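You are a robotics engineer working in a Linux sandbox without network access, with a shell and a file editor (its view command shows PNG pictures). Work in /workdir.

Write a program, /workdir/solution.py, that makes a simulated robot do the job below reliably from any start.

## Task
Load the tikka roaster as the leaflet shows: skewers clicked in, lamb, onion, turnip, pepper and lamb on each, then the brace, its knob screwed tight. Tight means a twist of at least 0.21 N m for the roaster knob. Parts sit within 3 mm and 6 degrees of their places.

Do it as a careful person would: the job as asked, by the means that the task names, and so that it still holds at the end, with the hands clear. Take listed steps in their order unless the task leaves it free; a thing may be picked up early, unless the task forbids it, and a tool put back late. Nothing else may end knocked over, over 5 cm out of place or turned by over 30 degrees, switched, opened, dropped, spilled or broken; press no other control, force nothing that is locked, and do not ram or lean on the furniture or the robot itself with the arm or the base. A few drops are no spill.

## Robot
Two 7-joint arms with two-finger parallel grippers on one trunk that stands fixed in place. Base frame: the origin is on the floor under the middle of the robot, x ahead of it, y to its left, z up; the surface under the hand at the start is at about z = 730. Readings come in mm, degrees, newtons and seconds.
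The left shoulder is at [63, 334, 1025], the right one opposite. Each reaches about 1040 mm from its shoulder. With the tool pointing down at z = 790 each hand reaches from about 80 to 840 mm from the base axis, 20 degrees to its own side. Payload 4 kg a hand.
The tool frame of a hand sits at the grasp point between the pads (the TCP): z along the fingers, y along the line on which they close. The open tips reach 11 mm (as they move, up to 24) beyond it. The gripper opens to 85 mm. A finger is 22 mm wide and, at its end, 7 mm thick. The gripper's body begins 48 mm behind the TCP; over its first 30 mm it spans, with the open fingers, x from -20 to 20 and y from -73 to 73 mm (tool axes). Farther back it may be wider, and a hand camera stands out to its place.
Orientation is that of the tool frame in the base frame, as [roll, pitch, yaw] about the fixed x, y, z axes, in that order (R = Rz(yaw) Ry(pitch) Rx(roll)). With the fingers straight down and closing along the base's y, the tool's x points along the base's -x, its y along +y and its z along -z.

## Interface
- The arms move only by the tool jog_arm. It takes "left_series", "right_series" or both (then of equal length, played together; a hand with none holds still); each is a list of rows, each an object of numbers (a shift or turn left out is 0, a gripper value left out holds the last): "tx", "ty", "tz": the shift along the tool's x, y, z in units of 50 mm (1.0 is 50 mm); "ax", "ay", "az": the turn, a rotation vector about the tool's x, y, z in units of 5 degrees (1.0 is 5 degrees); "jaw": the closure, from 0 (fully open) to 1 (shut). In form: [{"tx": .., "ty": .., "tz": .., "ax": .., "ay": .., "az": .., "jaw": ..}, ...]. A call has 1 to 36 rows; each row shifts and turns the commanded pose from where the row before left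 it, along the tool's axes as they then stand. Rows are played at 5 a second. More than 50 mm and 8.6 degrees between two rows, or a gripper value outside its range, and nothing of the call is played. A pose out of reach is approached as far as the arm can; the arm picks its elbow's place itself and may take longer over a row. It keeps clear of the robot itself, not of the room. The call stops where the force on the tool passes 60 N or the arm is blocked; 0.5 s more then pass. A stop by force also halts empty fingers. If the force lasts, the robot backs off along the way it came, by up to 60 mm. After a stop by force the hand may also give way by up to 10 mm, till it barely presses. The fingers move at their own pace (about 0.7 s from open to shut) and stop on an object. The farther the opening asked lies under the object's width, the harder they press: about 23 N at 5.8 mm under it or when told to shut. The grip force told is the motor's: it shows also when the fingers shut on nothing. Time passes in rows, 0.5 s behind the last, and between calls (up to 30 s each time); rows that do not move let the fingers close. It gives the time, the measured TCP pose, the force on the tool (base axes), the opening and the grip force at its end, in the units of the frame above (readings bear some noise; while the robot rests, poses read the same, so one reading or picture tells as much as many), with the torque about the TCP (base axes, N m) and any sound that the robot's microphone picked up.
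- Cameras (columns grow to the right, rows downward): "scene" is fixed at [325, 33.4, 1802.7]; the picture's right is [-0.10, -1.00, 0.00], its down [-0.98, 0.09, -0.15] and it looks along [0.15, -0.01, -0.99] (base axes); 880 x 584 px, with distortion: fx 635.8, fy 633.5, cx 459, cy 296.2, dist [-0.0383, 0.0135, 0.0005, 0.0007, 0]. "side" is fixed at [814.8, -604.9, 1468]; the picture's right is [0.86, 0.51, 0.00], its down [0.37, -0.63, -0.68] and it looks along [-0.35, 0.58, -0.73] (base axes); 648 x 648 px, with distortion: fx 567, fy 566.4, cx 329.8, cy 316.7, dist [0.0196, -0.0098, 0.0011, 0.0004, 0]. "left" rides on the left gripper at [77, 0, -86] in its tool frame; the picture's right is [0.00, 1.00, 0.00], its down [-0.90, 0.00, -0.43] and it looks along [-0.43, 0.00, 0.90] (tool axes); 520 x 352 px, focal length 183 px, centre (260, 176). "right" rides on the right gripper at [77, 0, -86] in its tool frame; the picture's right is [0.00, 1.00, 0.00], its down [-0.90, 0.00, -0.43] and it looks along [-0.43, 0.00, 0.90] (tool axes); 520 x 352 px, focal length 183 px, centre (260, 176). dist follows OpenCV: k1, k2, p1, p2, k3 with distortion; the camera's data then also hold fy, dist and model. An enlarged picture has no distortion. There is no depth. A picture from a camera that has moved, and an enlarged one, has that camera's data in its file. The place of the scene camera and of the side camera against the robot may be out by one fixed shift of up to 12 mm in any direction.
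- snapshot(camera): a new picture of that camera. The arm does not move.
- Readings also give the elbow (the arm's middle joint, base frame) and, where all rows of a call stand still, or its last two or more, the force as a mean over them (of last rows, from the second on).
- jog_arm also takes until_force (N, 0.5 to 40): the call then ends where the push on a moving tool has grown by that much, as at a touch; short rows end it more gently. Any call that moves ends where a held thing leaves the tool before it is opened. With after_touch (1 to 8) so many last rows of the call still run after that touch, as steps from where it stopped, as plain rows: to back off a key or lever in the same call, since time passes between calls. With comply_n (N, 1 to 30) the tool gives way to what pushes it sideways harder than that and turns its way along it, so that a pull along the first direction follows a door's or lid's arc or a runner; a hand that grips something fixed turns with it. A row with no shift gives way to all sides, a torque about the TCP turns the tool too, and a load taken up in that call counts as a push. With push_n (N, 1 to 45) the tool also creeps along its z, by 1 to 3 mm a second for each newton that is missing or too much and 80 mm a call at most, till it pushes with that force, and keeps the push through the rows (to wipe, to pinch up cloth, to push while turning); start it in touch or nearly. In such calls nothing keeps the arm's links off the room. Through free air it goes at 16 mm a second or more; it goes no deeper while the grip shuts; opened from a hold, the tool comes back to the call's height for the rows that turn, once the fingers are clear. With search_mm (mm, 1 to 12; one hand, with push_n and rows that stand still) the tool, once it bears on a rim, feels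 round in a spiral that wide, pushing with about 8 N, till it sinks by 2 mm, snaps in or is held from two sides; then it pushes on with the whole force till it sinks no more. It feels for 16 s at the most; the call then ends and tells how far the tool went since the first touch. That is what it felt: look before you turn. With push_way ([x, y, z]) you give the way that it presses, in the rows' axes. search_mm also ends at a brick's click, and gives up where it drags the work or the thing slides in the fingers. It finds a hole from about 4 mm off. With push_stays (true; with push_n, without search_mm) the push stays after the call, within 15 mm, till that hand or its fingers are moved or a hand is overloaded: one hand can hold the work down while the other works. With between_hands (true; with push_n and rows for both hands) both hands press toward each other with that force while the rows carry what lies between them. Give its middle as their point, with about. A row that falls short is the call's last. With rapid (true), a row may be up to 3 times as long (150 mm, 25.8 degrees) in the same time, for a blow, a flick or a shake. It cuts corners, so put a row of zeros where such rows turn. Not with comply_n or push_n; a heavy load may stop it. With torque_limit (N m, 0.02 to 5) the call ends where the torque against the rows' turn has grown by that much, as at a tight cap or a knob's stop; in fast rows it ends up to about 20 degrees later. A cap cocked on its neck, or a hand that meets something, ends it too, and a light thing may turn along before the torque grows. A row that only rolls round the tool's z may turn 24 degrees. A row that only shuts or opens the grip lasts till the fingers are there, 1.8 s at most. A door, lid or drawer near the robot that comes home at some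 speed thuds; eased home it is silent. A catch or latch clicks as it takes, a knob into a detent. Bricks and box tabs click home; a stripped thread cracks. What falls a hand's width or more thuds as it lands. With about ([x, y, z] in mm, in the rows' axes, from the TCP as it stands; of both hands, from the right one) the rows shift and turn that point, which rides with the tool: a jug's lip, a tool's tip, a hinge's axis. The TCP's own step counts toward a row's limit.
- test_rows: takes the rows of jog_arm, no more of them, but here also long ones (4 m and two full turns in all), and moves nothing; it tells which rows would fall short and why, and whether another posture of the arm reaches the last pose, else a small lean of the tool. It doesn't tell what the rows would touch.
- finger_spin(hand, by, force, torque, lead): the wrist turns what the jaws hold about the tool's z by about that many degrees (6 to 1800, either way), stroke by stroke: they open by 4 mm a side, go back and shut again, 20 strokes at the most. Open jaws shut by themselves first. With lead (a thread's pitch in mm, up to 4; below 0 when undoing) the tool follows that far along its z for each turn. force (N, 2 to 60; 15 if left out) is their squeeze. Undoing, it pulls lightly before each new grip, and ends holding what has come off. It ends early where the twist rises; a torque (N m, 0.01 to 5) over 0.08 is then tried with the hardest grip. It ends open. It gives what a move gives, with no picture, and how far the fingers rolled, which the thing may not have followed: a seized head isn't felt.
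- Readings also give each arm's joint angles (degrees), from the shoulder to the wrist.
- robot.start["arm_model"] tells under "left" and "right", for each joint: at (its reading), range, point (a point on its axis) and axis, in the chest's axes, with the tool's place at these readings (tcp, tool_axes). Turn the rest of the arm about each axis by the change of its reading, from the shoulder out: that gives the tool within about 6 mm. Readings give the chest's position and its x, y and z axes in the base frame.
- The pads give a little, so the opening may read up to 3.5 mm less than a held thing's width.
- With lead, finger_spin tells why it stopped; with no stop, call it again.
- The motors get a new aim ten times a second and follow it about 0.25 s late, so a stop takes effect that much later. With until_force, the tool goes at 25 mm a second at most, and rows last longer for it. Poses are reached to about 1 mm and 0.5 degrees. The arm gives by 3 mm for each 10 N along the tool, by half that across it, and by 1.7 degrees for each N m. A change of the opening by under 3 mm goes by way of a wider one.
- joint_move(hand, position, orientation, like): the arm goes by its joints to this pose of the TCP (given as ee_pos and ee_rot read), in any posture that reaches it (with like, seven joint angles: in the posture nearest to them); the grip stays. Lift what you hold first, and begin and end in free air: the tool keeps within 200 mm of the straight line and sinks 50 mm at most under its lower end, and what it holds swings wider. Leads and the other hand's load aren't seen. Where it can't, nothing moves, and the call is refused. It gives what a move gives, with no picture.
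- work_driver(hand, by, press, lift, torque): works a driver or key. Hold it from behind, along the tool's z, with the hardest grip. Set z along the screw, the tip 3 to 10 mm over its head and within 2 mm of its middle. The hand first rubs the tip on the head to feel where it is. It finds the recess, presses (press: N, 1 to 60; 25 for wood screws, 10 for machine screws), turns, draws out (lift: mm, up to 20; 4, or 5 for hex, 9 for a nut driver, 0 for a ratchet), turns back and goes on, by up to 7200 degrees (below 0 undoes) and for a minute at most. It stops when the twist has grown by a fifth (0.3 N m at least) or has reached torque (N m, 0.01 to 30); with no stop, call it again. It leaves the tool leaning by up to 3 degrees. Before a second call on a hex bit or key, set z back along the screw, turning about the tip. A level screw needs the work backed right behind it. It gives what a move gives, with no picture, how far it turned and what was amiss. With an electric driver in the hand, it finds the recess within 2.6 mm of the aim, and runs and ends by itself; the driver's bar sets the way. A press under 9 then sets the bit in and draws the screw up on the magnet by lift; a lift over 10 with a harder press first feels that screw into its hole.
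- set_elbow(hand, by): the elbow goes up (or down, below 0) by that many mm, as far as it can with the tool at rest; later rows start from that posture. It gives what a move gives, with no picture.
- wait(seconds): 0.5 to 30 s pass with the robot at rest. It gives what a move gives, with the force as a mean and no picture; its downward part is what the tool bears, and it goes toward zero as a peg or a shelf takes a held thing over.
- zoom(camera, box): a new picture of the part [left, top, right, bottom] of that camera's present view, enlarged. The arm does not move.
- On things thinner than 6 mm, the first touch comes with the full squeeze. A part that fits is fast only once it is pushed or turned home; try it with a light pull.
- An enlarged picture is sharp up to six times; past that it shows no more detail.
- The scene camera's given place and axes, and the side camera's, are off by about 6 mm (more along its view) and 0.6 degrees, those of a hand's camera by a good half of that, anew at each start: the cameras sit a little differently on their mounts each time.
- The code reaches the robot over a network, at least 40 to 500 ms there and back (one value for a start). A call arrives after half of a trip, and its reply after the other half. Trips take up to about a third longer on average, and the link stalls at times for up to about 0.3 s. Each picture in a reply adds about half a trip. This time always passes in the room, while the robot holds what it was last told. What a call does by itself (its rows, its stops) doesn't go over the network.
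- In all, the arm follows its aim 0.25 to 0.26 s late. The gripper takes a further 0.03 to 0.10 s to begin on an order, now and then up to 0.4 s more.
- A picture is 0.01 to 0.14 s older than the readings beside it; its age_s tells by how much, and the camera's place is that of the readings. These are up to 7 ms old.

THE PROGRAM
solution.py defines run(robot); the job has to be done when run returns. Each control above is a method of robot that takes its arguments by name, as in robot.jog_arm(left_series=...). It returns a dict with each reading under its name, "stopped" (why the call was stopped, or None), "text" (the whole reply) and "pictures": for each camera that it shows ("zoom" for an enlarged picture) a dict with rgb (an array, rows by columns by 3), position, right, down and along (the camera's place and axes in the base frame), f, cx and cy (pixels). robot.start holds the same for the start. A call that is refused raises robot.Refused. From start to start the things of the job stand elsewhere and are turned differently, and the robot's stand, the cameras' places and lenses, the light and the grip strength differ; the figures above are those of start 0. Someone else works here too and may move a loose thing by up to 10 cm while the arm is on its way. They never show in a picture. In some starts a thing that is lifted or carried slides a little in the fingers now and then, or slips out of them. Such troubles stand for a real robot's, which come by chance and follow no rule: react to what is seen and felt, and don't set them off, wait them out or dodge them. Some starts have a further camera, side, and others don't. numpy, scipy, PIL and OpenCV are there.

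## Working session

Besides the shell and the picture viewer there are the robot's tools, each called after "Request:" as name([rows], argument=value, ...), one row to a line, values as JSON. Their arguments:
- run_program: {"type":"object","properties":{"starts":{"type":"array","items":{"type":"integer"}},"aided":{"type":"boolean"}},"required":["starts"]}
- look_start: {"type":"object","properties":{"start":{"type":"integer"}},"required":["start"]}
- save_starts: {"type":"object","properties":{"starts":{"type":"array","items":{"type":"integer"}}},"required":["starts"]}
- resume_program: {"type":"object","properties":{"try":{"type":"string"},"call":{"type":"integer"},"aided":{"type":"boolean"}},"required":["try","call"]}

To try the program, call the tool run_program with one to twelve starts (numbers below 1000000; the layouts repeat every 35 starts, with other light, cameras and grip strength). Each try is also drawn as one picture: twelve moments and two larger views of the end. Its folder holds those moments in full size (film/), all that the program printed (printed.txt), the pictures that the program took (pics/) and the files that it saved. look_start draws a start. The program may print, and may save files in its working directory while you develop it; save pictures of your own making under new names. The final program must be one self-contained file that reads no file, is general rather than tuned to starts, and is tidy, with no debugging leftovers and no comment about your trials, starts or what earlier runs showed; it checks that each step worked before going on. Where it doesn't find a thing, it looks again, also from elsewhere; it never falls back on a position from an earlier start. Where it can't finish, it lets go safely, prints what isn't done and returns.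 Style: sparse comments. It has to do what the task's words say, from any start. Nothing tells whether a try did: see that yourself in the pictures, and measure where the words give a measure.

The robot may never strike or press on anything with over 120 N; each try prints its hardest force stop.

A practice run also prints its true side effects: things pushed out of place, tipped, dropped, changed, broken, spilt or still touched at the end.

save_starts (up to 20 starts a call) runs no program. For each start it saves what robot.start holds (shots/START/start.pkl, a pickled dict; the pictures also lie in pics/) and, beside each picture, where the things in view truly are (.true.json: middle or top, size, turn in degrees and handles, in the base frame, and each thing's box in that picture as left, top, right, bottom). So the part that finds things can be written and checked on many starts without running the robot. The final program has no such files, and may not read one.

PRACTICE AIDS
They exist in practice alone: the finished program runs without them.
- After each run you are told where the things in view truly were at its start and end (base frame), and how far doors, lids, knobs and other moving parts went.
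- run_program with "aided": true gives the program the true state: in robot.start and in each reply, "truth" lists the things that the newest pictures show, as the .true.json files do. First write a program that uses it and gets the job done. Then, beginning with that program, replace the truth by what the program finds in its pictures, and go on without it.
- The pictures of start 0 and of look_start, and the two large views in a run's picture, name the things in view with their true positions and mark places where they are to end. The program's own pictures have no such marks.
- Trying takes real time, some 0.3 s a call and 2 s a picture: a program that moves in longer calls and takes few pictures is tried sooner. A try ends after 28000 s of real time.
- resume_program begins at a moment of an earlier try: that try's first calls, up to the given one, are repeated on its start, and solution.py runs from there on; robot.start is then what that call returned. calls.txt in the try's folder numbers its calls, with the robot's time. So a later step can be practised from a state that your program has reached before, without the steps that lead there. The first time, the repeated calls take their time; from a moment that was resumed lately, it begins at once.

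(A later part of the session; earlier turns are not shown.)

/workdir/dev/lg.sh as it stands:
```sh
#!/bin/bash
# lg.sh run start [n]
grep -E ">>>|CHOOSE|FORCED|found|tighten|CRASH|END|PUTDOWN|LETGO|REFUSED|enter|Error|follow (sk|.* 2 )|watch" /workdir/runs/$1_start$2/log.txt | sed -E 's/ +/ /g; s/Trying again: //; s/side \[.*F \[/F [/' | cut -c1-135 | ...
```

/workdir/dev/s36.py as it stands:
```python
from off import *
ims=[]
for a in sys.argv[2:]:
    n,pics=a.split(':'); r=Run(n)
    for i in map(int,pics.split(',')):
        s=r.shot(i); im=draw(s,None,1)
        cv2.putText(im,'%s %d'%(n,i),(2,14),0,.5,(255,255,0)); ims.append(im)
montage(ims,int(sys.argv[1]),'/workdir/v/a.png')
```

Request:
run_program(starts=[1,2,3,5,8,9,10,12,16,17,18,19], aided=true)

```text
start 1: the program ran to its end; ended at 406 s after 178 calls; force stops 0; side effects: none; picture: runs/025_start1/film.png
truly, at the start (base frame, mm): roaster base middle [561.0, 71.0, 815.0], turned -93.0 degrees; pierced lamb piece middle [400.0, 283.0, 743.0], turned 8.0 degrees; pierced lamb piece middle [408.0, 375.0, 743.0], turned -141.0 degrees; pierced lamb piece middle [658.0, 430.0, 747.0], turned 108.0 degrees; pierced onion piece middle [523.0, -250.0, 747.0], turned -101.0 degrees; pierced onion piece middle [852.0, -256.0, 738.0], turned 148.0 degrees; pierced onion piece middle [500.0, -151.0, 747.0], turned 151.0 degrees; pierced turnip piece middle [619.0, -292.0, 740.0], turned 93.0 degrees; pierced turnip piece middle [707.0, 188.0, 740.0], turned -72.0 degrees; pierced turnip piece middle [365.0, 90.0, 740.0], turned -115.0 degrees; pierced pepper piece middle [412.0, -27.0, 737.0], turned 35.0 degrees; pierced pepper piece middle [412.0, -220.0, 737.0], turned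 -104.0 degrees; pierced pepper piece middle [497.0, -87.0, 746.0], turned -11.0 degrees; pierced lamb piece middle [375.0, 155.0, 743.0], turned -143.0 degrees; pierced lamb piece middle [601.0, 276.0, 752.0], turned -122.0 degrees; pierced lamb piece middle [541.0, 316.0, 752.0], turned 27.0 degrees
truly, at the end (base frame, mm): roaster base middle [561.0, 71.0, 815.0], turned -93.0 degrees; pierced lamb piece middle [400.0, 283.0, 743.0], turned 8.0 degrees; pierced lamb piece middle [408.0, 375.0, 743.0], turned -141.0 degrees; pierced lamb piece middle [658.0, 430.0, 747.0], turned 108.0 degrees; pierced onion piece middle [523.0, -250.0, 747.0], turned -101.0 degrees; pierced onion piece middle [852.0, -256.0, 738.0], turned 148.0 degrees; pierced onion piece middle [500.0, -151.0, 747.0], turned 151.0 degrees; pierced turnip piece middle [619.0, -292.0, 740.0], turned 93.0 degrees; pierced turnip piece middle [707.0, 188.0, 740.0], turned -72.0 degrees; pierced turnip piece middle [365.0, 90.0, 740.0], turned -115.0 degrees; pierced pepper piece middle [412.0, -27.0, 737.0], turned 35.0 degrees; pierced pepper piece middle [412.0, -220.0, 737.0], turned -104.0 degrees; pierced pepper piece middle [497.0, -87.0, 746.0], turned -11.0 degrees; pierced lamb piece middle [375.0, 155.0, 743.0], turned -143.0 degrees; pierced lamb piece middle [601.0, 276.0, 752.0], turned -122.0 degrees; pierced lamb piece middle [541.0, 316.0, 752.0], turned 27.0 degrees

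start 2: the program ran to its end; ended at 415 s after 180 calls; force stops 0; side effects: none; picture: runs/025_start2/film.png
truly, at the start (base frame, mm): roaster base middle [570.0, 130.0, 815.0], turned -90.0 degrees; pierced lamb piece middle [508.0, 361.0, 752.0], turned 12.0 degrees; pierced lamb piece middle [341.0, 316.0, 743.0], turned -135.0 degrees; pierced lamb piece middle [709.0, 482.0, 743.0], turned 148.0 degrees; pierced onion piece middle [716.0, 99.0, 738.0], turned 45.0 degrees; pierced onion piece middle [620.0, -244.0, 738.0], turned 40.0 degrees; pierced onion piece middle [515.0, -76.0, 747.0], turned 74.0 degrees; pierced turnip piece middle [675.0, -116.0, 747.0], turned 49.0 degrees; pierced turnip piece middle [721.0, 8.0, 740.0], turned -154.0 degrees; pierced turnip piece middle [538.0, -246.0, 740.0], turned 85.0 degrees; pierced pepper piece middle [351.0, 19.0, 737.0], turned 174.0 degrees; pierced pepper piece middle [404.0, 148.0, 737.0], turned -159.0 degrees; pierced pepper piece middle [386.0, -245.0, 737.0], turned 52.0 degrees; pierced lamb piece middle [529.0, 279.0, 752.0], turned 72.0 degrees; pierced lamb piece middle [423.0, 388.0, 743.0], turned 66.0 degrees; pierced lamb piece middle [602.0, 340.0, 752.0], turned -115.0 degrees
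truly, at the end (base frame, mm): roaster base middle [570.0, 130.0, 815.0], turned -90.0 degrees; pierced lamb piece middle [508.0, 361.0, 752.0], turned 12.0 degrees; pierced lamb piece middle [341.0, 316.0, 743.0], turned -135.0 degrees; pierced lamb piece middle [709.0, 482.0, 743.0], turned 148.0 degrees; pierced onion piece middle [716.0, 99.0, 738.0], turned 45.0 degrees; pierced onion piece middle [620.0, -244.0, 738.0], turned 40.0 degrees; pierced onion piece middle [515.0, -76.0, 747.0], turned 74.0 degrees; pierced turnip piece middle [675.0, -116.0, 747.0], turned 49.0 degrees; pierced turnip piece middle [721.0, 8.0, 740.0], turned -154.0 degrees; pierced turnip piece middle [538.0, -246.0, 740.0], turned 85.0 degrees; pierced pepper piece middle [351.0, 19.0, 737.0], turned 174.0 degrees; pierced pepper piece middle [404.0, 148.0, 737.0], turned -159.0 degrees; pierced pepper piece middle [386.0, -245.0, 737.0], turned 52.0 degrees; pierced lamb piece middle [529.0, 279.0, 752.0], turned 72.0 degrees; pierced lamb piece middle [423.0, 388.0, 743.0], turned 66.0 degrees; pierced lamb piece middle [602.0, 340.0, 752.0], turned -115.0 degrees

start 3: the program ran to its end; ended at 356 s after 180 calls; force stops 0; side effects: none; picture: runs/025_start3/film.png
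truly, at the start (base frame, mm): roaster base middle [557.0, 74.0, 815.0], turned -93.0 degrees; pierced lamb piece middle [580.0, 357.0, 752.0], turned -140.0 degrees; pierced lamb piece middle [675.0, 434.0, 743.0], turned 80.0 degrees; pierced lamb piece middle [340.0, 348.0, 743.0], turned 127.0 degrees; pierced onion piece middle [654.0, -103.0, 747.0], turned -26.0 degrees; pierced onion piece middle [643.0, -172.0, 747.0], turned 153.0 degrees; pierced onion piece middle [536.0, -267.0, 744.0], turned 177.0 degrees; pierced turnip piece middle [364.0, -202.0, 740.0], turned -57.0 degrees; pierced turnip piece middle [343.0, -87.0, 740.0], turned 81.0 degrees; pierced turnip piece middle [700.0, 129.0, 740.0], turned -78.0 degrees; pierced pepper piece middle [349.0, 80.0, 737.0], turned 176.0 degrees; pierced pepper piece middle [505.0, -154.0, 746.0], turned -88.0 degrees; pierced pepper piece middle [413.0, -14.0, 737.0], turned -10.0 degrees; pierced lamb piece middle [407.0, 243.0, 743.0], turned 64.0 degrees; pierced lamb piece middle [646.0, 310.0, 743.0], turned -169.0 degrees; pierced lamb piece middle [402.0, 182.0, 743.0], turned 170.0 degrees
truly, at the end (base frame, mm): roaster base middle [557.0, 73.0, 815.0], turned -93.0 degrees; pierced lamb piece middle [580.0, 357.0, 752.0], turned -140.0 degrees; pierced lamb piece middle [675.0, 434.0, 743.0], turned 80.0 degrees; pierced lamb piece middle [340.0, 348.0, 743.0], turned 127.0 degrees; pierced onion piece middle [654.0, -103.0, 747.0], turned -26.0 degrees; pierced onion piece middle [643.0, -172.0, 747.0], turned 153.0 degrees; pierced onion piece middle [536.0, -267.0, 744.0], turned 177.0 degrees; pierced turnip piece middle [364.0, -202.0, 740.0], turned -57.0 degrees; pierced turnip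 piece middle [343.0, -87.0, 740.0], turned 81.0 degrees; pierced turnip piece middle [700.0, 129.0, 740.0], turned -78.0 degrees; pierced pepper piece middle [349.0, 80.0, 737.0], turned 176.0 degrees; pierced pepper piece middle [505.0, -154.0, 746.0], turned -88.0 degrees; pierced pepper piece middle [413.0, -14.0, 737.0], turned -10.0 degrees; pierced lamb piece middle [407.0, 243.0, 743.0], turned 64.0 degrees; pierced lamb piece middle [646.0, 310.0, 743.0], turned -169.0 degrees; pierced lamb piece middle [402.0, 182.0, 743.0], turned 170.0 degrees

start 5: the program ran to its end; ended at 404 s after 179 calls; force stops 0; side effects: none; picture: runs/025_start5/film.png
truly, at the start (base frame, mm): roaster base middle [570.0, 80.0, 815.0], turned -90.0 degrees; pierced lamb piece middle [458.0, 420.0, 747.0], turned -24.0 degrees; pierced lamb piece middle [367.0, 301.0, 743.0], turned 89.0 degrees; pierced lamb piece middle [349.0, 96.0, 743.0], turned -120.0 degrees; pierced onion piece middle [538.0, -235.0, 747.0], turned -78.0 degrees; pierced onion piece middle [582.0, -102.0, 747.0], turned -66.0 degrees; pierced onion piece middle [661.0, -235.0, 747.0], turned -160.0 degrees; pierced turnip piece middle [707.0, -45.0, 740.0], turned 92.0 degrees; pierced turnip piece middle [698.0, 91.0, 740.0], turned -86.0 degrees; pierced turnip piece middle [691.0, -143.0, 745.0], turned -81.0 degrees; pierced pepper piece middle [404.0, -108.0, 737.0], turned -91.0 degrees; pierced pepper piece middle [759.0, -282.0, 737.0], turned 140.0 degrees; pierced pepper piece middle [497.0, -87.0, 746.0], turned -11.0 degrees; pierced lamb piece middle [580.0, 236.0, 752.0], turned -156.0 degrees; pierced lamb piece middle [379.0, -20.0, 743.0], turned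 -27.0 degrees; pierced lamb piece middle [432.0, 295.0, 743.0], turned 8.0 degrees
truly, at the end (base frame, mm): roaster base middle [570.0, 80.0, 815.0], turned -90.0 degrees; pierced lamb piece middle [458.0, 420.0, 747.0], turned -24.0 degrees; pierced lamb piece middle [367.0, 301.0, 743.0], turned 89.0 degrees; pierced lamb piece middle [349.0, 96.0, 743.0], turned -120.0 degrees; pierced onion piece middle [538.0, -235.0, 747.0], turned -78.0 degrees; pierced onion piece middle [582.0, -102.0, 747.0], turned -66.0 degrees; pierced onion piece middle [661.0, -235.0, 747.0], turned -160.0 degrees; pierced turnip piece middle [707.0, -45.0, 740.0], turned 92.0 degrees; pierced turnip piece middle [698.0, 91.0, 740.0], turned -86.0 degrees; pierced turnip piece middle [691.0, -143.0, 745.0], turned -81.0 degrees; pierced pepper piece middle [404.0, -108.0, 737.0], turned -91.0 degrees; pierced pepper piece middle [759.0, -282.0, 737.0], turned 140.0 degrees; pierced pepper piece middle [497.0, -87.0, 746.0], turned -11.0 degrees; pierced lamb piece middle [580.0, 236.0, 752.0], turned -156.0 degrees; pierced lamb piece middle [379.0, -20.0, 743.0], turned -27.0 degrees; pierced lamb piece middle [432.0, 295.0, 743.0], turned 8.0 degrees

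start 8: the program ran to its end; ended at 333 s after 170 calls; force stops 0; side effects: none; picture: runs/025_start8/film.png
truly, at the start (base frame, mm): roaster base middle [570.0, 88.0, 815.0], turned -89.0 degrees; pierced lamb piece middle [653.0, 244.0, 743.0], turned 61.0 degrees; pierced lamb piece middle [494.0, 430.0, 752.0], turned -58.0 degrees; pierced lamb piece middle [496.0, 307.0, 752.0], turned 154.0 degrees; pierced onion piece middle [845.0, -267.0, 738.0], turned -19.0 degrees; pierced onion piece middle [626.0, -222.0, 747.0], turned -106.0 degrees; pierced onion piece middle [508.0, -106.0, 747.0], turned 174.0 degrees; pierced turnip piece middle [748.0, -273.0, 740.0], turned 85.0 degrees; pierced turnip piece middle [707.0, 44.0, 740.0], turned 20.0 degrees; pierced turnip piece middle [528.0, -263.0, 749.0], turned -86.0 degrees; pierced pepper piece middle [410.0, -67.0, 737.0], turned 99.0 degrees; pierced pepper piece middle [429.0, 9.0, 737.0], turned -50.0 degrees; pierced pepper piece middle [416.0, -145.0, 737.0], turned 170.0 degrees; pierced lamb piece middle [409.0, 175.0, 743.0], turned -117.0 degrees; pierced lamb piece middle [707.0, 433.0, 743.0], turned 165.0 degrees; pierced lamb piece middle [333.0, 185.0, 743.0], turned 160.0 degrees
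truly, at the end (base frame, mm): roaster base middle [570.0, 88.0, 815.0], turned -89.0 degrees; pierced lamb piece middle [653.0, 244.0, 743.0], turned 61.0 degrees; pierced lamb piece middle [494.0, 430.0, 752.0], turned -58.0 degrees; pierced lamb piece middle [496.0, 307.0, 752.0], turned 154.0 degrees; pierced onion piece middle [845.0, -267.0, 738.0], turned -19.0 degrees; pierced onion piece middle [626.0, -222.0, 747.0], turned -106.0 degrees; pierced onion piece middle [502.0, -106.0, 747.0], turned 174.0 degrees; pierced turnip piece middle [748.0, -273.0, 740.0], turned 85.0 degrees; pierced turnip piece middle [707.0, 44.0, 740.0], turned 20.0 degrees; pierced turnip piece middle [528.0, -263.0, 749.0], turned -86.0 degrees; pierced pepper piece middle [410.0, -67.0, 737.0], turned 99.0 degrees; pierced pepper piece middle [429.0, 9.0, 737.0], turned -50.0 degrees; pierced pepper piece middle [416.0, -145.0, 737.0], turned 170.0 degrees; pierced lamb piece middle [409.0, 175.0, 743.0], turned -117.0 degrees; pierced lamb piece middle [707.0, 433.0, 743.0], turned 165.0 degrees; pierced lamb piece middle [333.0, 185.0, 743.0], turned 160.0 degrees

start 9: the program ran to its end; ended at 393 s after 181 calls; force stops 0; side effects: none; picture: runs/025_start9/film.png
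truly, at the start (base frame, mm): roaster base middle [565.0, 86.0, 815.0], turned 3.0 degrees; pierced lamb piece middle [721.0, 30.0, 743.0], turned -178.0 degrees; pierced lamb piece middle [538.0, 248.0, 752.0], turned -129.0 degrees; pierced lamb piece middle [711.0, 432.0, 743.0], turned 81.0 degrees; pierced onion piece middle [602.0, -289.0, 738.0], turned -102.0 degrees; pierced onion piece middle [867.0, -275.0, 738.0], turned 107.0 degrees; pierced onion piece middle [393.0, -90.0, 738.0], turned -108.0 degrees; pierced turnip piece middle [687.0, -270.0, 745.0], turned -108.0 degrees; pierced turnip piece middle [725.0, 135.0, 740.0], turned -130.0 degrees; pierced turnip piece middle [328.0, 70.0, 740.0], turned 129.0 degrees; pierced pepper piece middle [497.0, -223.0, 746.0], turned 176.0 degrees; pierced pepper piece middle [384.0, -302.0, 737.0], turned 61.0 degrees; pierced pepper piece middle [393.0, 44.0, 737.0], turned 33.0 degrees; pierced lamb piece middle [386.0, 287.0, 743.0], turned 37.0 degrees; pierced lamb piece middle [474.0, 205.0, 747.0], turned -12.0 degrees; pierced lamb piece middle [376.0, 178.0, 743.0], turned -29.0 degrees
truly, at the end (base frame, mm): roaster base middle [565.0, 86.0, 815.0], turned 3.0 degrees; pierced lamb piece middle [721.0, 30.0, 743.0], turned -178.0 degrees; pierced lamb piece middle [538.0, 248.0, 752.0], turned -129.0 degrees; pierced lamb piece middle [711.0, 432.0, 743.0], turned 81.0 degrees; pierced onion piece middle [602.0, -289.0, 738.0], turned -102.0 degrees; pierced onion piece middle [867.0, -275.0, 738.0], turned 107.0 degrees; pierced onion piece middle [393.0, -90.0, 738.0], turned -108.0 degrees; pierced turnip piece middle [687.0, -270.0, 745.0], turned -108.0 degrees; pierced turnip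 piece middle [725.0, 135.0, 740.0], turned -130.0 degrees; pierced turnip piece middle [328.0, 70.0, 740.0], turned 129.0 degrees; pierced pepper piece middle [497.0, -223.0, 746.0], turned 176.0 degrees; pierced pepper piece middle [384.0, -302.0, 737.0], turned 61.0 degrees; pierced pepper piece middle [393.0, 44.0, 737.0], turned 33.0 degrees; pierced lamb piece middle [386.0, 287.0, 743.0], turned 37.0 degrees; pierced lamb piece middle [474.0, 205.0, 747.0], turned -12.0 degrees; pierced lamb piece middle [376.0, 178.0, 743.0], turned -29.0 degrees

start 10: the program ran to its end; ended at 371 s after 174 calls; force stops 0; side effects: none; picture: runs/025_start10/film.png
truly, at the start (base frame, mm): roaster base middle [579.0, 131.0, 815.0], turned -89.0 degrees; pierced lamb piece middle [895.0, 315.0, 743.0], turned 138.0 degrees; pierced lamb piece middle [397.0, 318.0, 743.0], turned 87.0 degrees; pierced lamb piece middle [487.0, 325.0, 752.0], turned 163.0 degrees; pierced onion piece middle [367.0, -39.0, 738.0], turned -38.0 degrees; pierced onion piece middle [859.0, -217.0, 738.0], turned -121.0 degrees; pierced onion piece middle [492.0, -69.0, 747.0], turned -144.0 degrees; pierced turnip piece middle [632.0, -154.0, 749.0], turned -141.0 degrees; pierced turnip piece middle [740.0, -219.0, 740.0], turned 115.0 degrees; pierced turnip piece middle [713.0, 129.0, 740.0], turned -75.0 degrees; pierced pepper piece middle [302.0, -69.0, 737.0], turned -176.0 degrees; pierced pepper piece middle [387.0, 115.0, 737.0], turned -44.0 degrees; pierced pepper piece middle [731.0, 67.0, 737.0], turned 10.0 degrees; pierced lamb piece middle [644.0, 316.0, 743.0], turned 142.0 degrees; pierced lamb piece middle [677.0, 485.0, 743.0], turned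 -78.0 degrees; pierced lamb piece middle [636.0, 416.0, 743.0], turned -42.0 degrees
truly, at the end (base frame, mm): roaster base middle [579.0, 131.0, 815.0], turned -89.0 degrees; pierced lamb piece middle [895.0, 315.0, 743.0], turned 138.0 degrees; pierced lamb piece middle [397.0, 318.0, 743.0], turned 87.0 degrees; pierced lamb piece middle [487.0, 325.0, 752.0], turned 163.0 degrees; pierced onion piece middle [367.0, -39.0, 738.0], turned -38.0 degrees; pierced onion piece middle [859.0, -217.0, 738.0], turned -121.0 degrees; pierced onion piece middle [492.0, -69.0, 747.0], turned -144.0 degrees; pierced turnip piece middle [631.0, -153.0, 749.0], turned -140.0 degrees; pierced turnip piece middle [740.0, -219.0, 740.0], turned 115.0 degrees; pierced turnip piece middle [713.0, 129.0, 740.0], turned -75.0 degrees; pierced pepper piece middle [302.0, -69.0, 737.0], turned -176.0 degrees; pierced pepper piece middle [387.0, 115.0, 737.0], turned -44.0 degrees; pierced pepper piece middle [731.0, 67.0, 737.0], turned 10.0 degrees; pierced lamb piece middle [644.0, 316.0, 743.0], turned 142.0 degrees; pierced lamb piece middle [677.0, 485.0, 743.0], turned -78.0 degrees; pierced lamb piece middle [636.0, 416.0, 743.0], turned -42.0 degrees

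start 12: the program ran to its end; ended at 441 s after 196 calls; force stops 0; side effects: none; picture: runs/025_start12/film.png
truly, at the start (base frame, mm): roaster base middle [585.0, 92.0, 815.0], turned -94.0 degrees; pierced lamb piece middle [438.0, 250.0, 747.0], turned -108.0 degrees; pierced lamb piece middle [541.0, 432.0, 743.0], turned -42.0 degrees; pierced lamb piece middle [698.0, 452.0, 743.0], turned 118.0 degrees; pierced onion piece middle [536.0, -305.0, 738.0], turned 179.0 degrees; pierced onion piece middle [782.0, -257.0, 738.0], turned -148.0 degrees; pierced onion piece middle [727.0, 65.0, 738.0], turned 138.0 degrees; pierced turnip piece middle [552.0, -120.0, 749.0], turned -16.0 degrees; pierced turnip piece middle [403.0, -288.0, 740.0], turned -122.0 degrees; pierced turnip piece middle [492.0, -236.0, 749.0], turned 104.0 degrees; pierced pepper piece middle [387.0, -195.0, 737.0], turned -169.0 degrees; pierced pepper piece middle [362.0, 41.0, 737.0], turned -2.0 degrees; pierced pepper piece middle [442.0, 28.0, 737.0], turned -135.0 degrees; pierced lamb piece middle [411.0, 144.0, 743.0], turned -21.0 degrees; pierced lamb piece middle [348.0, 355.0, 743.0], turned 114.0 degrees; pierced lamb piece middle [649.0, 393.0, 743.0], turned -89.0 degrees
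truly, at the end (base frame, mm): roaster base middle [584.0, 91.0, 815.0], turned -95.0 degrees; pierced lamb piece middle [438.0, 250.0, 747.0], turned -108.0 degrees; pierced lamb piece middle [541.0, 432.0, 743.0], turned -42.0 degrees; pierced lamb piece middle [698.0, 452.0, 743.0], turned 118.0 degrees; pierced onion piece middle [536.0, -305.0, 738.0], turned 179.0 degrees; pierced onion piece middle [782.0, -257.0, 738.0], turned -148.0 degrees; pierced onion piece middle [727.0, 65.0, 738.0], turned 138.0 degrees; pierced turnip piece middle [551.0, -120.0, 749.0], turned -16.0 degrees; pierced turnip piece middle [403.0, -288.0, 740.0], turned -122.0 degrees; pierced turnip piece middle [492.0, -236.0, 749.0], turned 104.0 degrees; pierced pepper piece middle [387.0, -195.0, 737.0], turned -169.0 degrees; pierced pepper piece middle [362.0, 41.0, 737.0], turned -2.0 degrees; pierced pepper piece middle [442.0, 28.0, 737.0], turned -135.0 degrees; pierced lamb piece middle [411.0, 144.0, 743.0], turned -21.0 degrees; pierced lamb piece middle [348.0, 355.0, 743.0], turned 114.0 degrees; pierced lamb piece middle [649.0, 393.0, 743.0], turned -89.0 degrees

start 16: the program ran to its end; ended at 294 s after 157 calls; force stops 0; side effects: none; picture: runs/025_start16/film.png
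truly, at the start (base frame, mm): roaster base middle [587.0, 73.0, 815.0], turned -95.0 degrees; pierced lamb piece middle [639.0, 226.0, 743.0], turned 0.0 degrees; pierced lamb piece middle [348.0, 276.0, 743.0], turned 1.0 degrees; pierced lamb piece middle [336.0, 97.0, 743.0], turned 1.0 degrees; pierced onion piece middle [352.0, -286.0, 738.0], turned -105.0 degrees; pierced onion piece middle [525.0, -163.0, 747.0], turned 79.0 degrees; pierced onion piece middle [395.0, 151.0, 738.0], turned 153.0 degrees; pierced turnip piece middle [500.0, -297.0, 740.0], turned -57.0 degrees; pierced turnip piece middle [731.0, 61.0, 740.0], turned -68.0 degrees; pierced turnip piece middle [566.0, -234.0, 749.0], turned 178.0 degrees; pierced pepper piece middle [297.0, -70.0, 737.0], turned -176.0 degrees; pierced pepper piece middle [397.0, 36.0, 737.0], turned -166.0 degrees; pierced pepper piece middle [497.0, -87.0, 746.0], turned -11.0 degrees; pierced lamb piece middle [615.0, 327.0, 752.0], turned -79.0 degrees; pierced lamb piece middle [479.0, 293.0, 752.0], turned -137.0 degrees; pierced lamb piece middle [553.0, 450.0, 743.0], turned -53.0 degrees
truly, at the end (base frame, mm): roaster base middle [587.0, 73.0, 815.0], turned -96.0 degrees; pierced lamb piece middle [639.0, 226.0, 743.0], turned 0.0 degrees; pierced lamb piece middle [348.0, 276.0, 743.0], turned 1.0 degrees; pierced lamb piece middle [336.0, 97.0, 743.0], turned 1.0 degrees; pierced onion piece middle [352.0, -286.0, 738.0], turned -105.0 degrees; pierced onion piece middle [525.0, -163.0, 747.0], turned 79.0 degrees; pierced onion piece middle [395.0, 151.0, 738.0], turned 153.0 degrees; pierced turnip piece middle [500.0, -297.0, 740.0], turned -57.0 degrees; pierced turnip piece middle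 [731.0, 61.0, 740.0], turned -68.0 degrees; pierced turnip piece middle [566.0, -234.0, 749.0], turned 178.0 degrees; pierced pepper piece middle [297.0, -70.0, 737.0], turned -176.0 degrees; pierced pepper piece middle [397.0, 36.0, 737.0], turned -166.0 degrees; pierced pepper piece middle [497.0, -87.0, 746.0], turned -11.0 degrees; pierced lamb piece middle [615.0, 327.0, 752.0], turned -79.0 degrees; pierced lamb piece middle [479.0, 293.0, 752.0], turned -137.0 degrees; pierced lamb piece middle [553.0, 450.0, 743.0], turned -53.0 degrees

start 17: the program ran to its end; ended at 702 s after 342 calls; force stops 0; side effects: tikka skewer1 is still touched; picture: runs/025_start17/film.png
truly, at the start (base frame, mm): roaster base middle [573.0, 73.0, 815.0], turned -90.0 degrees; pierced lamb piece middle [368.0, 395.0, 743.0], turned -51.0 degrees; pierced lamb piece middle [323.0, 191.0, 743.0], turned -159.0 degrees; pierced lamb piece middle [512.0, 460.0, 743.0], turned -149.0 degrees; pierced onion piece middle [725.0, 4.0, 738.0], turned -170.0 degrees; pierced onion piece middle [486.0, -179.0, 747.0], turned -62.0 degrees; pierced onion piece middle [399.0, -28.0, 738.0], turned 137.0 degrees; pierced turnip piece middle [660.0, -157.0, 749.0], turned 47.0 degrees; pierced turnip piece middle [826.0, -294.0, 740.0], turned -34.0 degrees; pierced turnip piece middle [573.0, -289.0, 740.0], turned 71.0 degrees; pierced pepper piece middle [479.0, -301.0, 737.0], turned -123.0 degrees; pierced pepper piece middle [315.0, -140.0, 737.0], turned 21.0 degrees; pierced pepper piece middle [373.0, 57.0, 737.0], turned 109.0 degrees; pierced lamb piece middle [629.0, 435.0, 743.0], turned 155.0 degrees; pierced lamb piece middle [415.0, 141.0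, 743.0], turned 102.0 degrees; pierced lamb piece middle [562.0, 259.0, 752.0], turned -93.0 degrees
truly, at the end (base frame, mm): roaster base middle [573.0, 73.0, 815.0], turned -90.0 degrees; pierced lamb piece middle [368.0, 395.0, 743.0], turned -51.0 degrees; pierced lamb piece middle [323.0, 191.0, 743.0], turned -159.0 degrees; pierced lamb piece middle [512.0, 460.0, 743.0], turned -149.0 degrees; pierced onion piece middle [725.0, 4.0, 738.0], turned -170.0 degrees; pierced onion piece middle [486.0, -179.0, 747.0], turned -62.0 degrees; pierced onion piece middle [399.0, -28.0, 738.0], turned 137.0 degrees; pierced turnip piece middle [660.0, -157.0, 749.0], turned 47.0 degrees; pierced turnip piece middle [826.0, -294.0, 740.0], turned -34.0 degrees; pierced turnip piece middle [573.0, -289.0, 740.0], turned 71.0 degrees; pierced pepper piece middle [479.0, -301.0, 737.0], turned -123.0 degrees; pierced pepper piece middle [315.0, -140.0, 737.0], turned 21.0 degrees; pierced pepper piece middle [373.0, 57.0, 737.0], turned 109.0 degrees; pierced lamb piece middle [629.0, 435.0, 743.0], turned 155.0 degrees; pierced lamb piece middle [415.0, 141.0, 743.0], turned 102.0 degrees; pierced lamb piece middle [564.0, 260.0, 752.0], turned -93.0 degrees

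start 18: the program ran to its end; ended at 432 s after 177 calls; force stops 0; side effects: none; picture: runs/025_start18/film.png
truly, at the start (base frame, mm): roaster base middle [584.0, 81.0, 815.0], turned 90.0 degrees; pierced lamb piece middle [735.0, 188.0, 743.0], turned -139.0 degrees; pierced lamb piece middle [382.0, 341.0, 743.0], turned 133.0 degrees; pierced lamb piece middle [707.0, 403.0, 743.0], turned 66.0 degrees; pierced onion piece middle [513.0, -244.0, 747.0], turned -145.0 degrees; pierced onion piece middle [338.0, 13.0, 738.0], turned 127.0 degrees; pierced onion piece middle [737.0, -49.0, 738.0], turned 164.0 degrees; pierced turnip piece middle [639.0, -128.0, 749.0], turned -144.0 degrees; pierced turnip piece middle [584.0, -247.0, 749.0], turned -104.0 degrees; pierced turnip piece middle [371.0, 79.0, 740.0], turned 149.0 degrees; pierced pepper piece middle [421.0, -10.0, 737.0], turned 24.0 degrees; pierced pepper piece middle [368.0, -145.0, 737.0], turned -92.0 degrees; pierced pepper piece middle [741.0, 85.0, 737.0], turned -118.0 degrees; pierced lamb piece middle [550.0, 363.0, 752.0], turned -9.0 degrees; pierced lamb piece middle [395.0, 196.0, 743.0], turned -164.0 degrees; pierced lamb piece middle [636.0, 325.0, 752.0], turned -68.0 degrees
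truly, at the end (base frame, mm): roaster base middle [584.0, 81.0, 815.0], turned 90.0 degrees; pierced lamb piece middle [735.0, 188.0, 743.0], turned -139.0 degrees; pierced lamb piece middle [382.0, 341.0, 743.0], turned 133.0 degrees; pierced lamb piece middle [707.0, 403.0, 743.0], turned 66.0 degrees; pierced onion piece middle [513.0, -244.0, 747.0], turned -145.0 degrees; pierced onion piece middle [338.0, 13.0, 738.0], turned 127.0 degrees; pierced onion piece middle [737.0, -49.0, 738.0], turned 164.0 degrees; pierced turnip piece middle [639.0, -128.0, 749.0], turned -144.0 degrees; pierced turnip piece middle [584.0, -247.0, 749.0], turned -104.0 degrees; pierced turnip piece middle [371.0, 79.0, 740.0], turned 149.0 degrees; pierced pepper piece middle [421.0, -10.0, 737.0], turned 24.0 degrees; pierced pepper piece middle [368.0, -145.0, 737.0], turned -92.0 degrees; pierced pepper piece middle [741.0, 85.0, 737.0], turned -118.0 degrees; pierced lamb piece middle [550.0, 363.0, 752.0], turned -9.0 degrees; pierced lamb piece middle [395.0, 196.0, 743.0], turned -164.0 degrees; pierced lamb piece middle [636.0, 325.0, 752.0], turned -68.0 degrees

start 19: the program ran to its end; ended at 396 s after 180 calls; force stops 0; side effects: none; picture: runs/025_start19/film.png
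truly, at the start (base frame, mm): roaster base middle [553.0, 72.0, 815.0], turned -180.0 degrees; pierced lamb piece middle [314.0, 174.0, 743.0], turned -103.0 degrees; pierced lamb piece middle [658.0, 325.0, 743.0], turned -91.0 degrees; pierced lamb piece middle [635.0, 441.0, 743.0], turned -47.0 degrees; pierced onion piece middle [528.0, -236.0, 747.0], turned 88.0 degrees; pierced onion piece middle [709.0, -285.0, 738.0], turned 2.0 degrees; pierced onion piece middle [360.0, 112.0, 738.0], turned 162.0 degrees; pierced turnip piece middle [613.0, -269.0, 746.0], turned -28.0 degrees; pierced turnip piece middle [848.0, -264.0, 740.0], turned 42.0 degrees; pierced turnip piece middle [718.0, 164.0, 740.0], turned -66.0 degrees; pierced pepper piece middle [401.0, -147.0, 737.0], turned 172.0 degrees; pierced pepper piece middle [374.0, -252.0, 737.0], turned 31.0 degrees; pierced pepper piece middle [548.0, -303.0, 737.0], turned 134.0 degrees; pierced lamb piece middle [547.0, 438.0, 743.0], turned 160.0 degrees; pierced lamb piece middle [771.0, 432.0, 743.0], turned 45.0 degrees; pierced lamb piece middle [623.0, 223.0, 752.0], turned -23.0 degrees
truly, at the end (base frame, mm): roaster base middle [553.0, 72.0, 815.0], turned -180.0 degrees; pierced lamb piece middle [314.0, 174.0, 743.0], turned -103.0 degrees; pierced lamb piece middle [658.0, 325.0, 743.0], turned -91.0 degrees; pierced lamb piece middle [635.0, 441.0, 743.0], turned -47.0 degrees; pierced onion piece middle [528.0, -236.0, 747.0], turned 88.0 degrees; pierced onion piece middle [709.0, -285.0, 738.0], turned 2.0 degrees; pierced onion piece middle [360.0, 112.0, 738.0], turned 162.0 degrees; pierced turnip piece middle [613.0, -269.0, 746.0], turned -28.0 degrees; pierced turnip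 piece middle [848.0, -264.0, 740.0], turned 42.0 degrees; pierced turnip piece middle [718.0, 164.0, 740.0], turned -66.0 degrees; pierced pepper piece middle [401.0, -147.0, 737.0], turned 172.0 degrees; pierced pepper piece middle [374.0, -252.0, 737.0], turned 31.0 degrees; pierced pepper piece middle [548.0, -303.0, 737.0], turned 134.0 degrees; pierced lamb piece middle [547.0, 438.0, 743.0], turned 160.0 degrees; pierced lamb piece middle [771.0, 432.0, 743.0], turned 45.0 degrees; pierced lamb piece middle [623.0, 223.0, 752.0], turned -23.0 degrees
```

```bash
cd /workdir; for s in 1 2 3 5 8 9 10 12 16 17 18 19; do echo "== $s: $(grep -E '>>>|CRASH|PUTDOWN' runs/025_start$s/log.txt | cut -c13-70 | tr '\n' '|' | sed 's/Trying again: //g; s/>>> //g' | cut -c1-420)"; done; dev/lg.sh 025 17 60
```

```text
== 1: the skewer left the fingers.|Stopped: ONLY done.|Not done: lamb, lamb, lamb, onion, onion, onion, turni|
== 2: the skewer left the fingers.|Stopped: ONLY done.|Not done: lamb, lamb, lamb, onion, onion, onion, turni|
== 3: the skewer left the fingers.|Stopped: ONLY done.|Not done: lamb, lamb, lamb, onion, onion, onion, turni|
== 5: the skewer left the fingers.|Stopped: ONLY done.|Not done: lamb, lamb, lamb, onion, onion, onion, turni|
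== 8: the skewer left the fingers.|Stopped: ONLY done.|Not done: lamb, lamb, lamb, onion, onion, onion, turni|
== 9: the skewer left the fingers.|Stopped: ONLY done.|Not done: lamb, lamb, lamb, onion, onion, onion, turni|
== 10: the skewer left the fingers.|Stopped: ONLY done.|Not done: lamb, lamb, lamb, onion, onion, onion, turni|
== 12: the skewer left the fingers.|The skewer didn't go in; looking again.|Stopped: ONLY done.|Not done: lamb, lamb, lamb, onion, onion, onion, turni|
== 16: the skewer left the fingers.|this skewer stood in a socket and only h|Stopped: ONLY done.|Not done: lamb, lamb, lamb, onion, onion, onion, turni|
== 17: the skewer left the fingers.|the skewer isn't where it was seen.|the skewer couldn't be fitted from this |PUTDOWN skewer|CRASH Traceback (most recent call last):|Stopped: .|CRASH Traceback (most recent call last):|
== 18: the skewer left the fingers.|Stopped: ONLY done.|Not done: lamb, lamb, lamb, onion, onion, onion, turni|
== 19: the skewer left the fingers.|Stopped: ONLY done.|Not done: lamb, lamb, lamb, onion, onion, onion, turni|
 82.1 48 CHOOSE Skewer [ 734. -214. 761.7] doubt 0.00 lean 0 left 20
 131.4 66 FORCED DROP skewer [598.5 22.4 935.6]
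 132.8 67 >>> the skewer left the fingers.
 155.7 81 found FallenSkewer[676 52 754]0.5 Skewer[ 496 -168 762]0.0 Skewer[ 734 -164 762]0.0 Skewer[ 734 -114 762]0.0 pic 24 43s
 155.7 81 CHOOSE Skewer [ 496.3 -167.8 761.7] doubt 0.00 lean 0 left 20
 169.8 87 >>> the skewer isn't where it was seen.
 169.8 87 CHOOSE FallenSkewer [624.7 31.4 752.1] doubt 0.53 lean 88 left 20
 248.7 107 watching 0.6 r [ 617.3 -119.1 1125. ] h-105 t-45 holder [ 463.1 43.7 1063.4] h15 t78
 261.5 113 follow skewer 2 SLID d [-0.4 -0. -1.2] turn [-0. 0.5 -0. ] [] pic 36
 276.4 123 watching 0.6 r [ 618. -118.8 1124.7] h-105 t-45 holder [ 464. 44.2 1063.1] h16 t78
 289.2 129 follow skewer 2 SLID d [ 0.4 0. -0.8] turn [-0. 0.4 -0. ] [] pic 42
 303.6 139 watching 0.6 r [ 619.1 -119.9 1125.1] h-105 t-45 holder [ 464.8 43. 1062.8] h16 t78
 316.4 145 follow skewer 2 SLID d [ 0.4 0. -0.8] turn [-0. 0.4 -0. ] [] pic 48
 348.9 157 watching 0.9 r [ 355.1 -19.4 1125.4] h-75 t-45 holder [ 493.4 152.7 1063.2] h-44 t78
 360.9 163 follow skewer 2 SLID d [-1.8 -0. -0. ] turn [-0. 0.8 -0. ] [] pic 54
 384.1 174 watching 0.6 r [ 619.8 -119.1 1124.9] h-105 t-45 holder [ 464.6 43.3 1064.9] h14 t79
 396.0 180 follow skewer 2 SLID d [-0.2 -0. -0.7] turn [-0. 0.4 -0. ] [] pic 60
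 414.4 190 watching 0.9 r [ 355.9 -19.1 1124.5] h-75 t-45 holder [ 494.2 153.2 1062.9] h-44 t78
 425.4 196 follow skewer 2 SLID d [-0.9 -0. 0.2] turn [-0. 0.4 -0. ] [] pic 66
 450.3 208 watching 0.7 r [ 568. -124.5 1124.9] h-120 t-45 holder [ 460.2 72.7 1064.1] h-1 t78
 463.2 214 follow skewer 2 SLID d [-0.1 -0. -0.3] turn [-0. 0.5 -0. ] [] pic 72
 478.2 224 watching 0.6 r [ 620.1 -118.7 1124.5] h-105 t-45 holder [ 465.3 43.7 1062.8] h14 t78
 490.2 230 follow skewer 2 SLID d [-0.1 -0. -0.3] turn [-0. 0.4 -0. ] [] pic 78
 522.6 242 watching 0.9 r [ 355.3 -19.4 1124.9] h-75 t-45 holder [ 493.4 152.9 1063.3] h-45 t78
 533.6 248 follow skewer 2 SLID d [ 0.1 -0. 0.8] turn [-0. 0.2 -0. ] [] pic 84
 553.3 258 watching 0.6 r [ 619.4 -117.5 1125.2] h-105 t-45 holder [ 464. 44.9 1063.6] h15 t78
 565.2 264 follow skewer 2 SLID d [-0.1 -0. -0.6] turn [-0. 0.4 -0. ] [] pic 90
 575.2 272 >>> the skewer couldn't be fitted from this grip.
 575.2 272 PUTDOWN skewer
 575.2 272 watching 0.8 r [ 714. -151.6 1186.5] h-135 t-45 holder [ 661.7 61.5 1124.9] h15 t78
 589.9 278 follow skewer 2 SLID d [-0.7 -0. 0.1] turn [-0. 0.4 -0. ] [] pic 96
 598.1 280 REFUSED joint_move it found no way there; nothing moved {'position': array([446., 225., 946.]), 'like': array([34., 25., 21.
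 598.1 280 REFUSED joint_move it found no way there; nothing moved {'position': array([ 560., 220., 1100.]), 'like': array([ 52., 29., 
 654.7 315 CHOOSE Skewer [ 734. -164. 761.7] doubt 0.00 lean 0 left 20
 702.4 340 CRASH Traceback (most recent call last):
 if self.enter(arm, part, goal, seated, plan.height):
 e0=(arm.tool-seated)[:2,3]; r=f(s,arm,part,goal,seated,h); L(' enter',part.kind,r,arm.name[0],ptxt(seated),'want %.0f got %.1f'%(h,arm
 File "solution.py", line 2078, in enter
 if ST['t']>LIMIT: raise TimeoutError
TimeoutError
 702.4 340 >>> Stopped: .
 702.4 340 CRASH Traceback (most recent call last):
 if ST['t']>LIMIT: raise TimeoutError
TimeoutError
 702.4 340 END real 713
```

```bash
cd /workdir; awk '$1>200 && $1<330' runs/025_start17/log.txt | grep -vE "swing|route" | cut -c1-170; echo; awk '$1>590 && $1<660' runs/025_start17/log.txt | grep -vE "swing" | cut -c1-170; cd dev; python s36.py 3 025_17:36 025_17:37 025_17:39 025_17:40 025_17:55 025_17:57
```

```text
 208.0   98   locate skewer True [623.4  31.6 752.7] d [0.7 1.3 1.1] lean 88 [0.69]  pic 34
 208.0   98   picking skewer cost 5.51 l [712.   72.  769.4] h18 t-10 open 20 held [-92.9   0.   33.8] skew 0  9.3s
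 229.1  102   at grip off [ 0.6  0.3 -4.4]
 230.6  103   grasp skewer w 4.7 F 30.3 force [0.  0.5 0.5]
 242.7  105   glide 2 dq 138 off 98 miss 2.1 [ 464.2   41.4 1062.9] h15 t78
 248.7  107   watching 0.6 r [ 617.3 -119.1 1125. ] h-105 t-45 holder [ 463.1   43.7 1063.4] h15 t78
 261.5  113   follow skewer 2 SLID d [-0.4 -0.  -1.2] turn [-0.   0.5 -0. ] []  pic 36
 264.7  115   roaster q 0.00 [573.3  72.5] d [0. 0.] 0.0 pic 37
 264.7  116 FINDROASTER False [573.3  72.5] -60 pic 38
 267.3  118 FINDROASTER False [573.3  72.5] -60 pic 39
 269.5  120 FINDROASTER False [573.3  72.5] -60 pic 40
 275.2  122   glide 1 dq 30 off 11 miss 1.8 [ 465.2   41.9 1063.5] h16 t78
 276.4  123   watching 0.6 r [ 618.  -118.8 1124.7] h-105 t-45 holder [ 464.    44.2 1063.1] h16 t78
 289.2  129   follow skewer 2 SLID d [ 0.4  0.  -0.8] turn [-0.   0.4 -0. ] []  pic 42
 292.4  131   roaster q 0.00 [573.3  72.5] d [0. 0.] 0.0 pic 43
 292.4  132 FINDROASTER False [573.3  72.5] -60 pic 44
 295.0  134 FINDROASTER False [573.3  72.5] -60 pic 45
 297.2  136 FINDROASTER False [573.3  72.5] -60 pic 46
 302.4  138   glide 1 dq 29 off 12 miss 0.7 [ 464.6   43.  1063. ] h16 t78
 303.6  139   watching 0.6 r [ 619.1 -119.9 1125.1] h-105 t-45 holder [ 464.8   43.  1062.8] h16 t78
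 316.4  145   follow skewer 2 SLID d [ 0.4  0.  -0.8] turn [-0.   0.4 -0. ] []  pic 48
 319.8  147   roaster q 0.00 [573.3  72.5] d [0. 0.] 0.0 pic 49
 319.8  148 FINDROASTER False [573.3  72.5] -60 pic 50
 322.3  150 FINDROASTER False [573.3  72.5] -60 pic 51
 324.5  152 FINDROASTER False [573.3  72.5] -60 pic 52

 592.8  279   route [1.3, 0.1] end 0.0 [ 33.  34. -23.  97. -76. -73.  55.] [34. 25. 21. 96. -3. 68. 40.] 0.4s
 598.1  280    jog_arm | stopped in row 19 (left hand): the arm was blocked (upper arm on something outside) [ 685.   143.3 1068.4] F [-0.4 -1.4  0.5]
 598.1  280   glide 2 dq 140 off 127 miss 280.8 [ 685.   143.3 1068.4] h-46 t40
 598.1  280 REFUSED joint_move it found no way there; nothing moved {'position': array([446., 225., 946.]), 'like': array([34., 25., 21., 96., -3., 68., 40.])} [ -24.8   
 598.1  280   route [2.2, 0.1] end 0.0 [ -25.   36.  -64.   88. -127.  -38.  167.] [34. 25. 21. 96. -3. 68. 40.] 0.3s
 598.1  280 REFUSED joint_move it found no way there; nothing moved {'position': array([ 560.,  220., 1100.]), 'like': array([ 52.,  29.,  80.,  86., -53.,  81.,  75.])} 
 600.0  281    jog_arm | stopped in row 3 (left hand): the arm was blocked (upper arm on something outside) [ 672.7  127.7 1078.5] F [-1.3 -2.5  1.7]
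 600.0  281   route [2.5, 0.1] end 0.0 [ -26.   36.  -67.   89. -126.  -39.  166.] [34. 25. 21. 96. -3. 68. 40.] 0.3s
 610.2  283   glide 2 dq 126 off 4 miss 2.4 [445.1 227.3 945.4] h-53 t-10
 618.1  286    jog_arm | stopped in row 19 (left hand): touch [447.4 224.7 755.7] F [0.1 0.1 0.3]
 624.8  290 SURVEY
 654.7  315 CHOOSE Skewer [ 734.  -164.   761.7] doubt 0.00 lean 0 left 20
 654.7  315   picking skewer cost 1.15 r [ 732.1 -165.9  867.2] h45 t20 open 20 held [-33.5   0.  100.1] skew 0  0.6s
```

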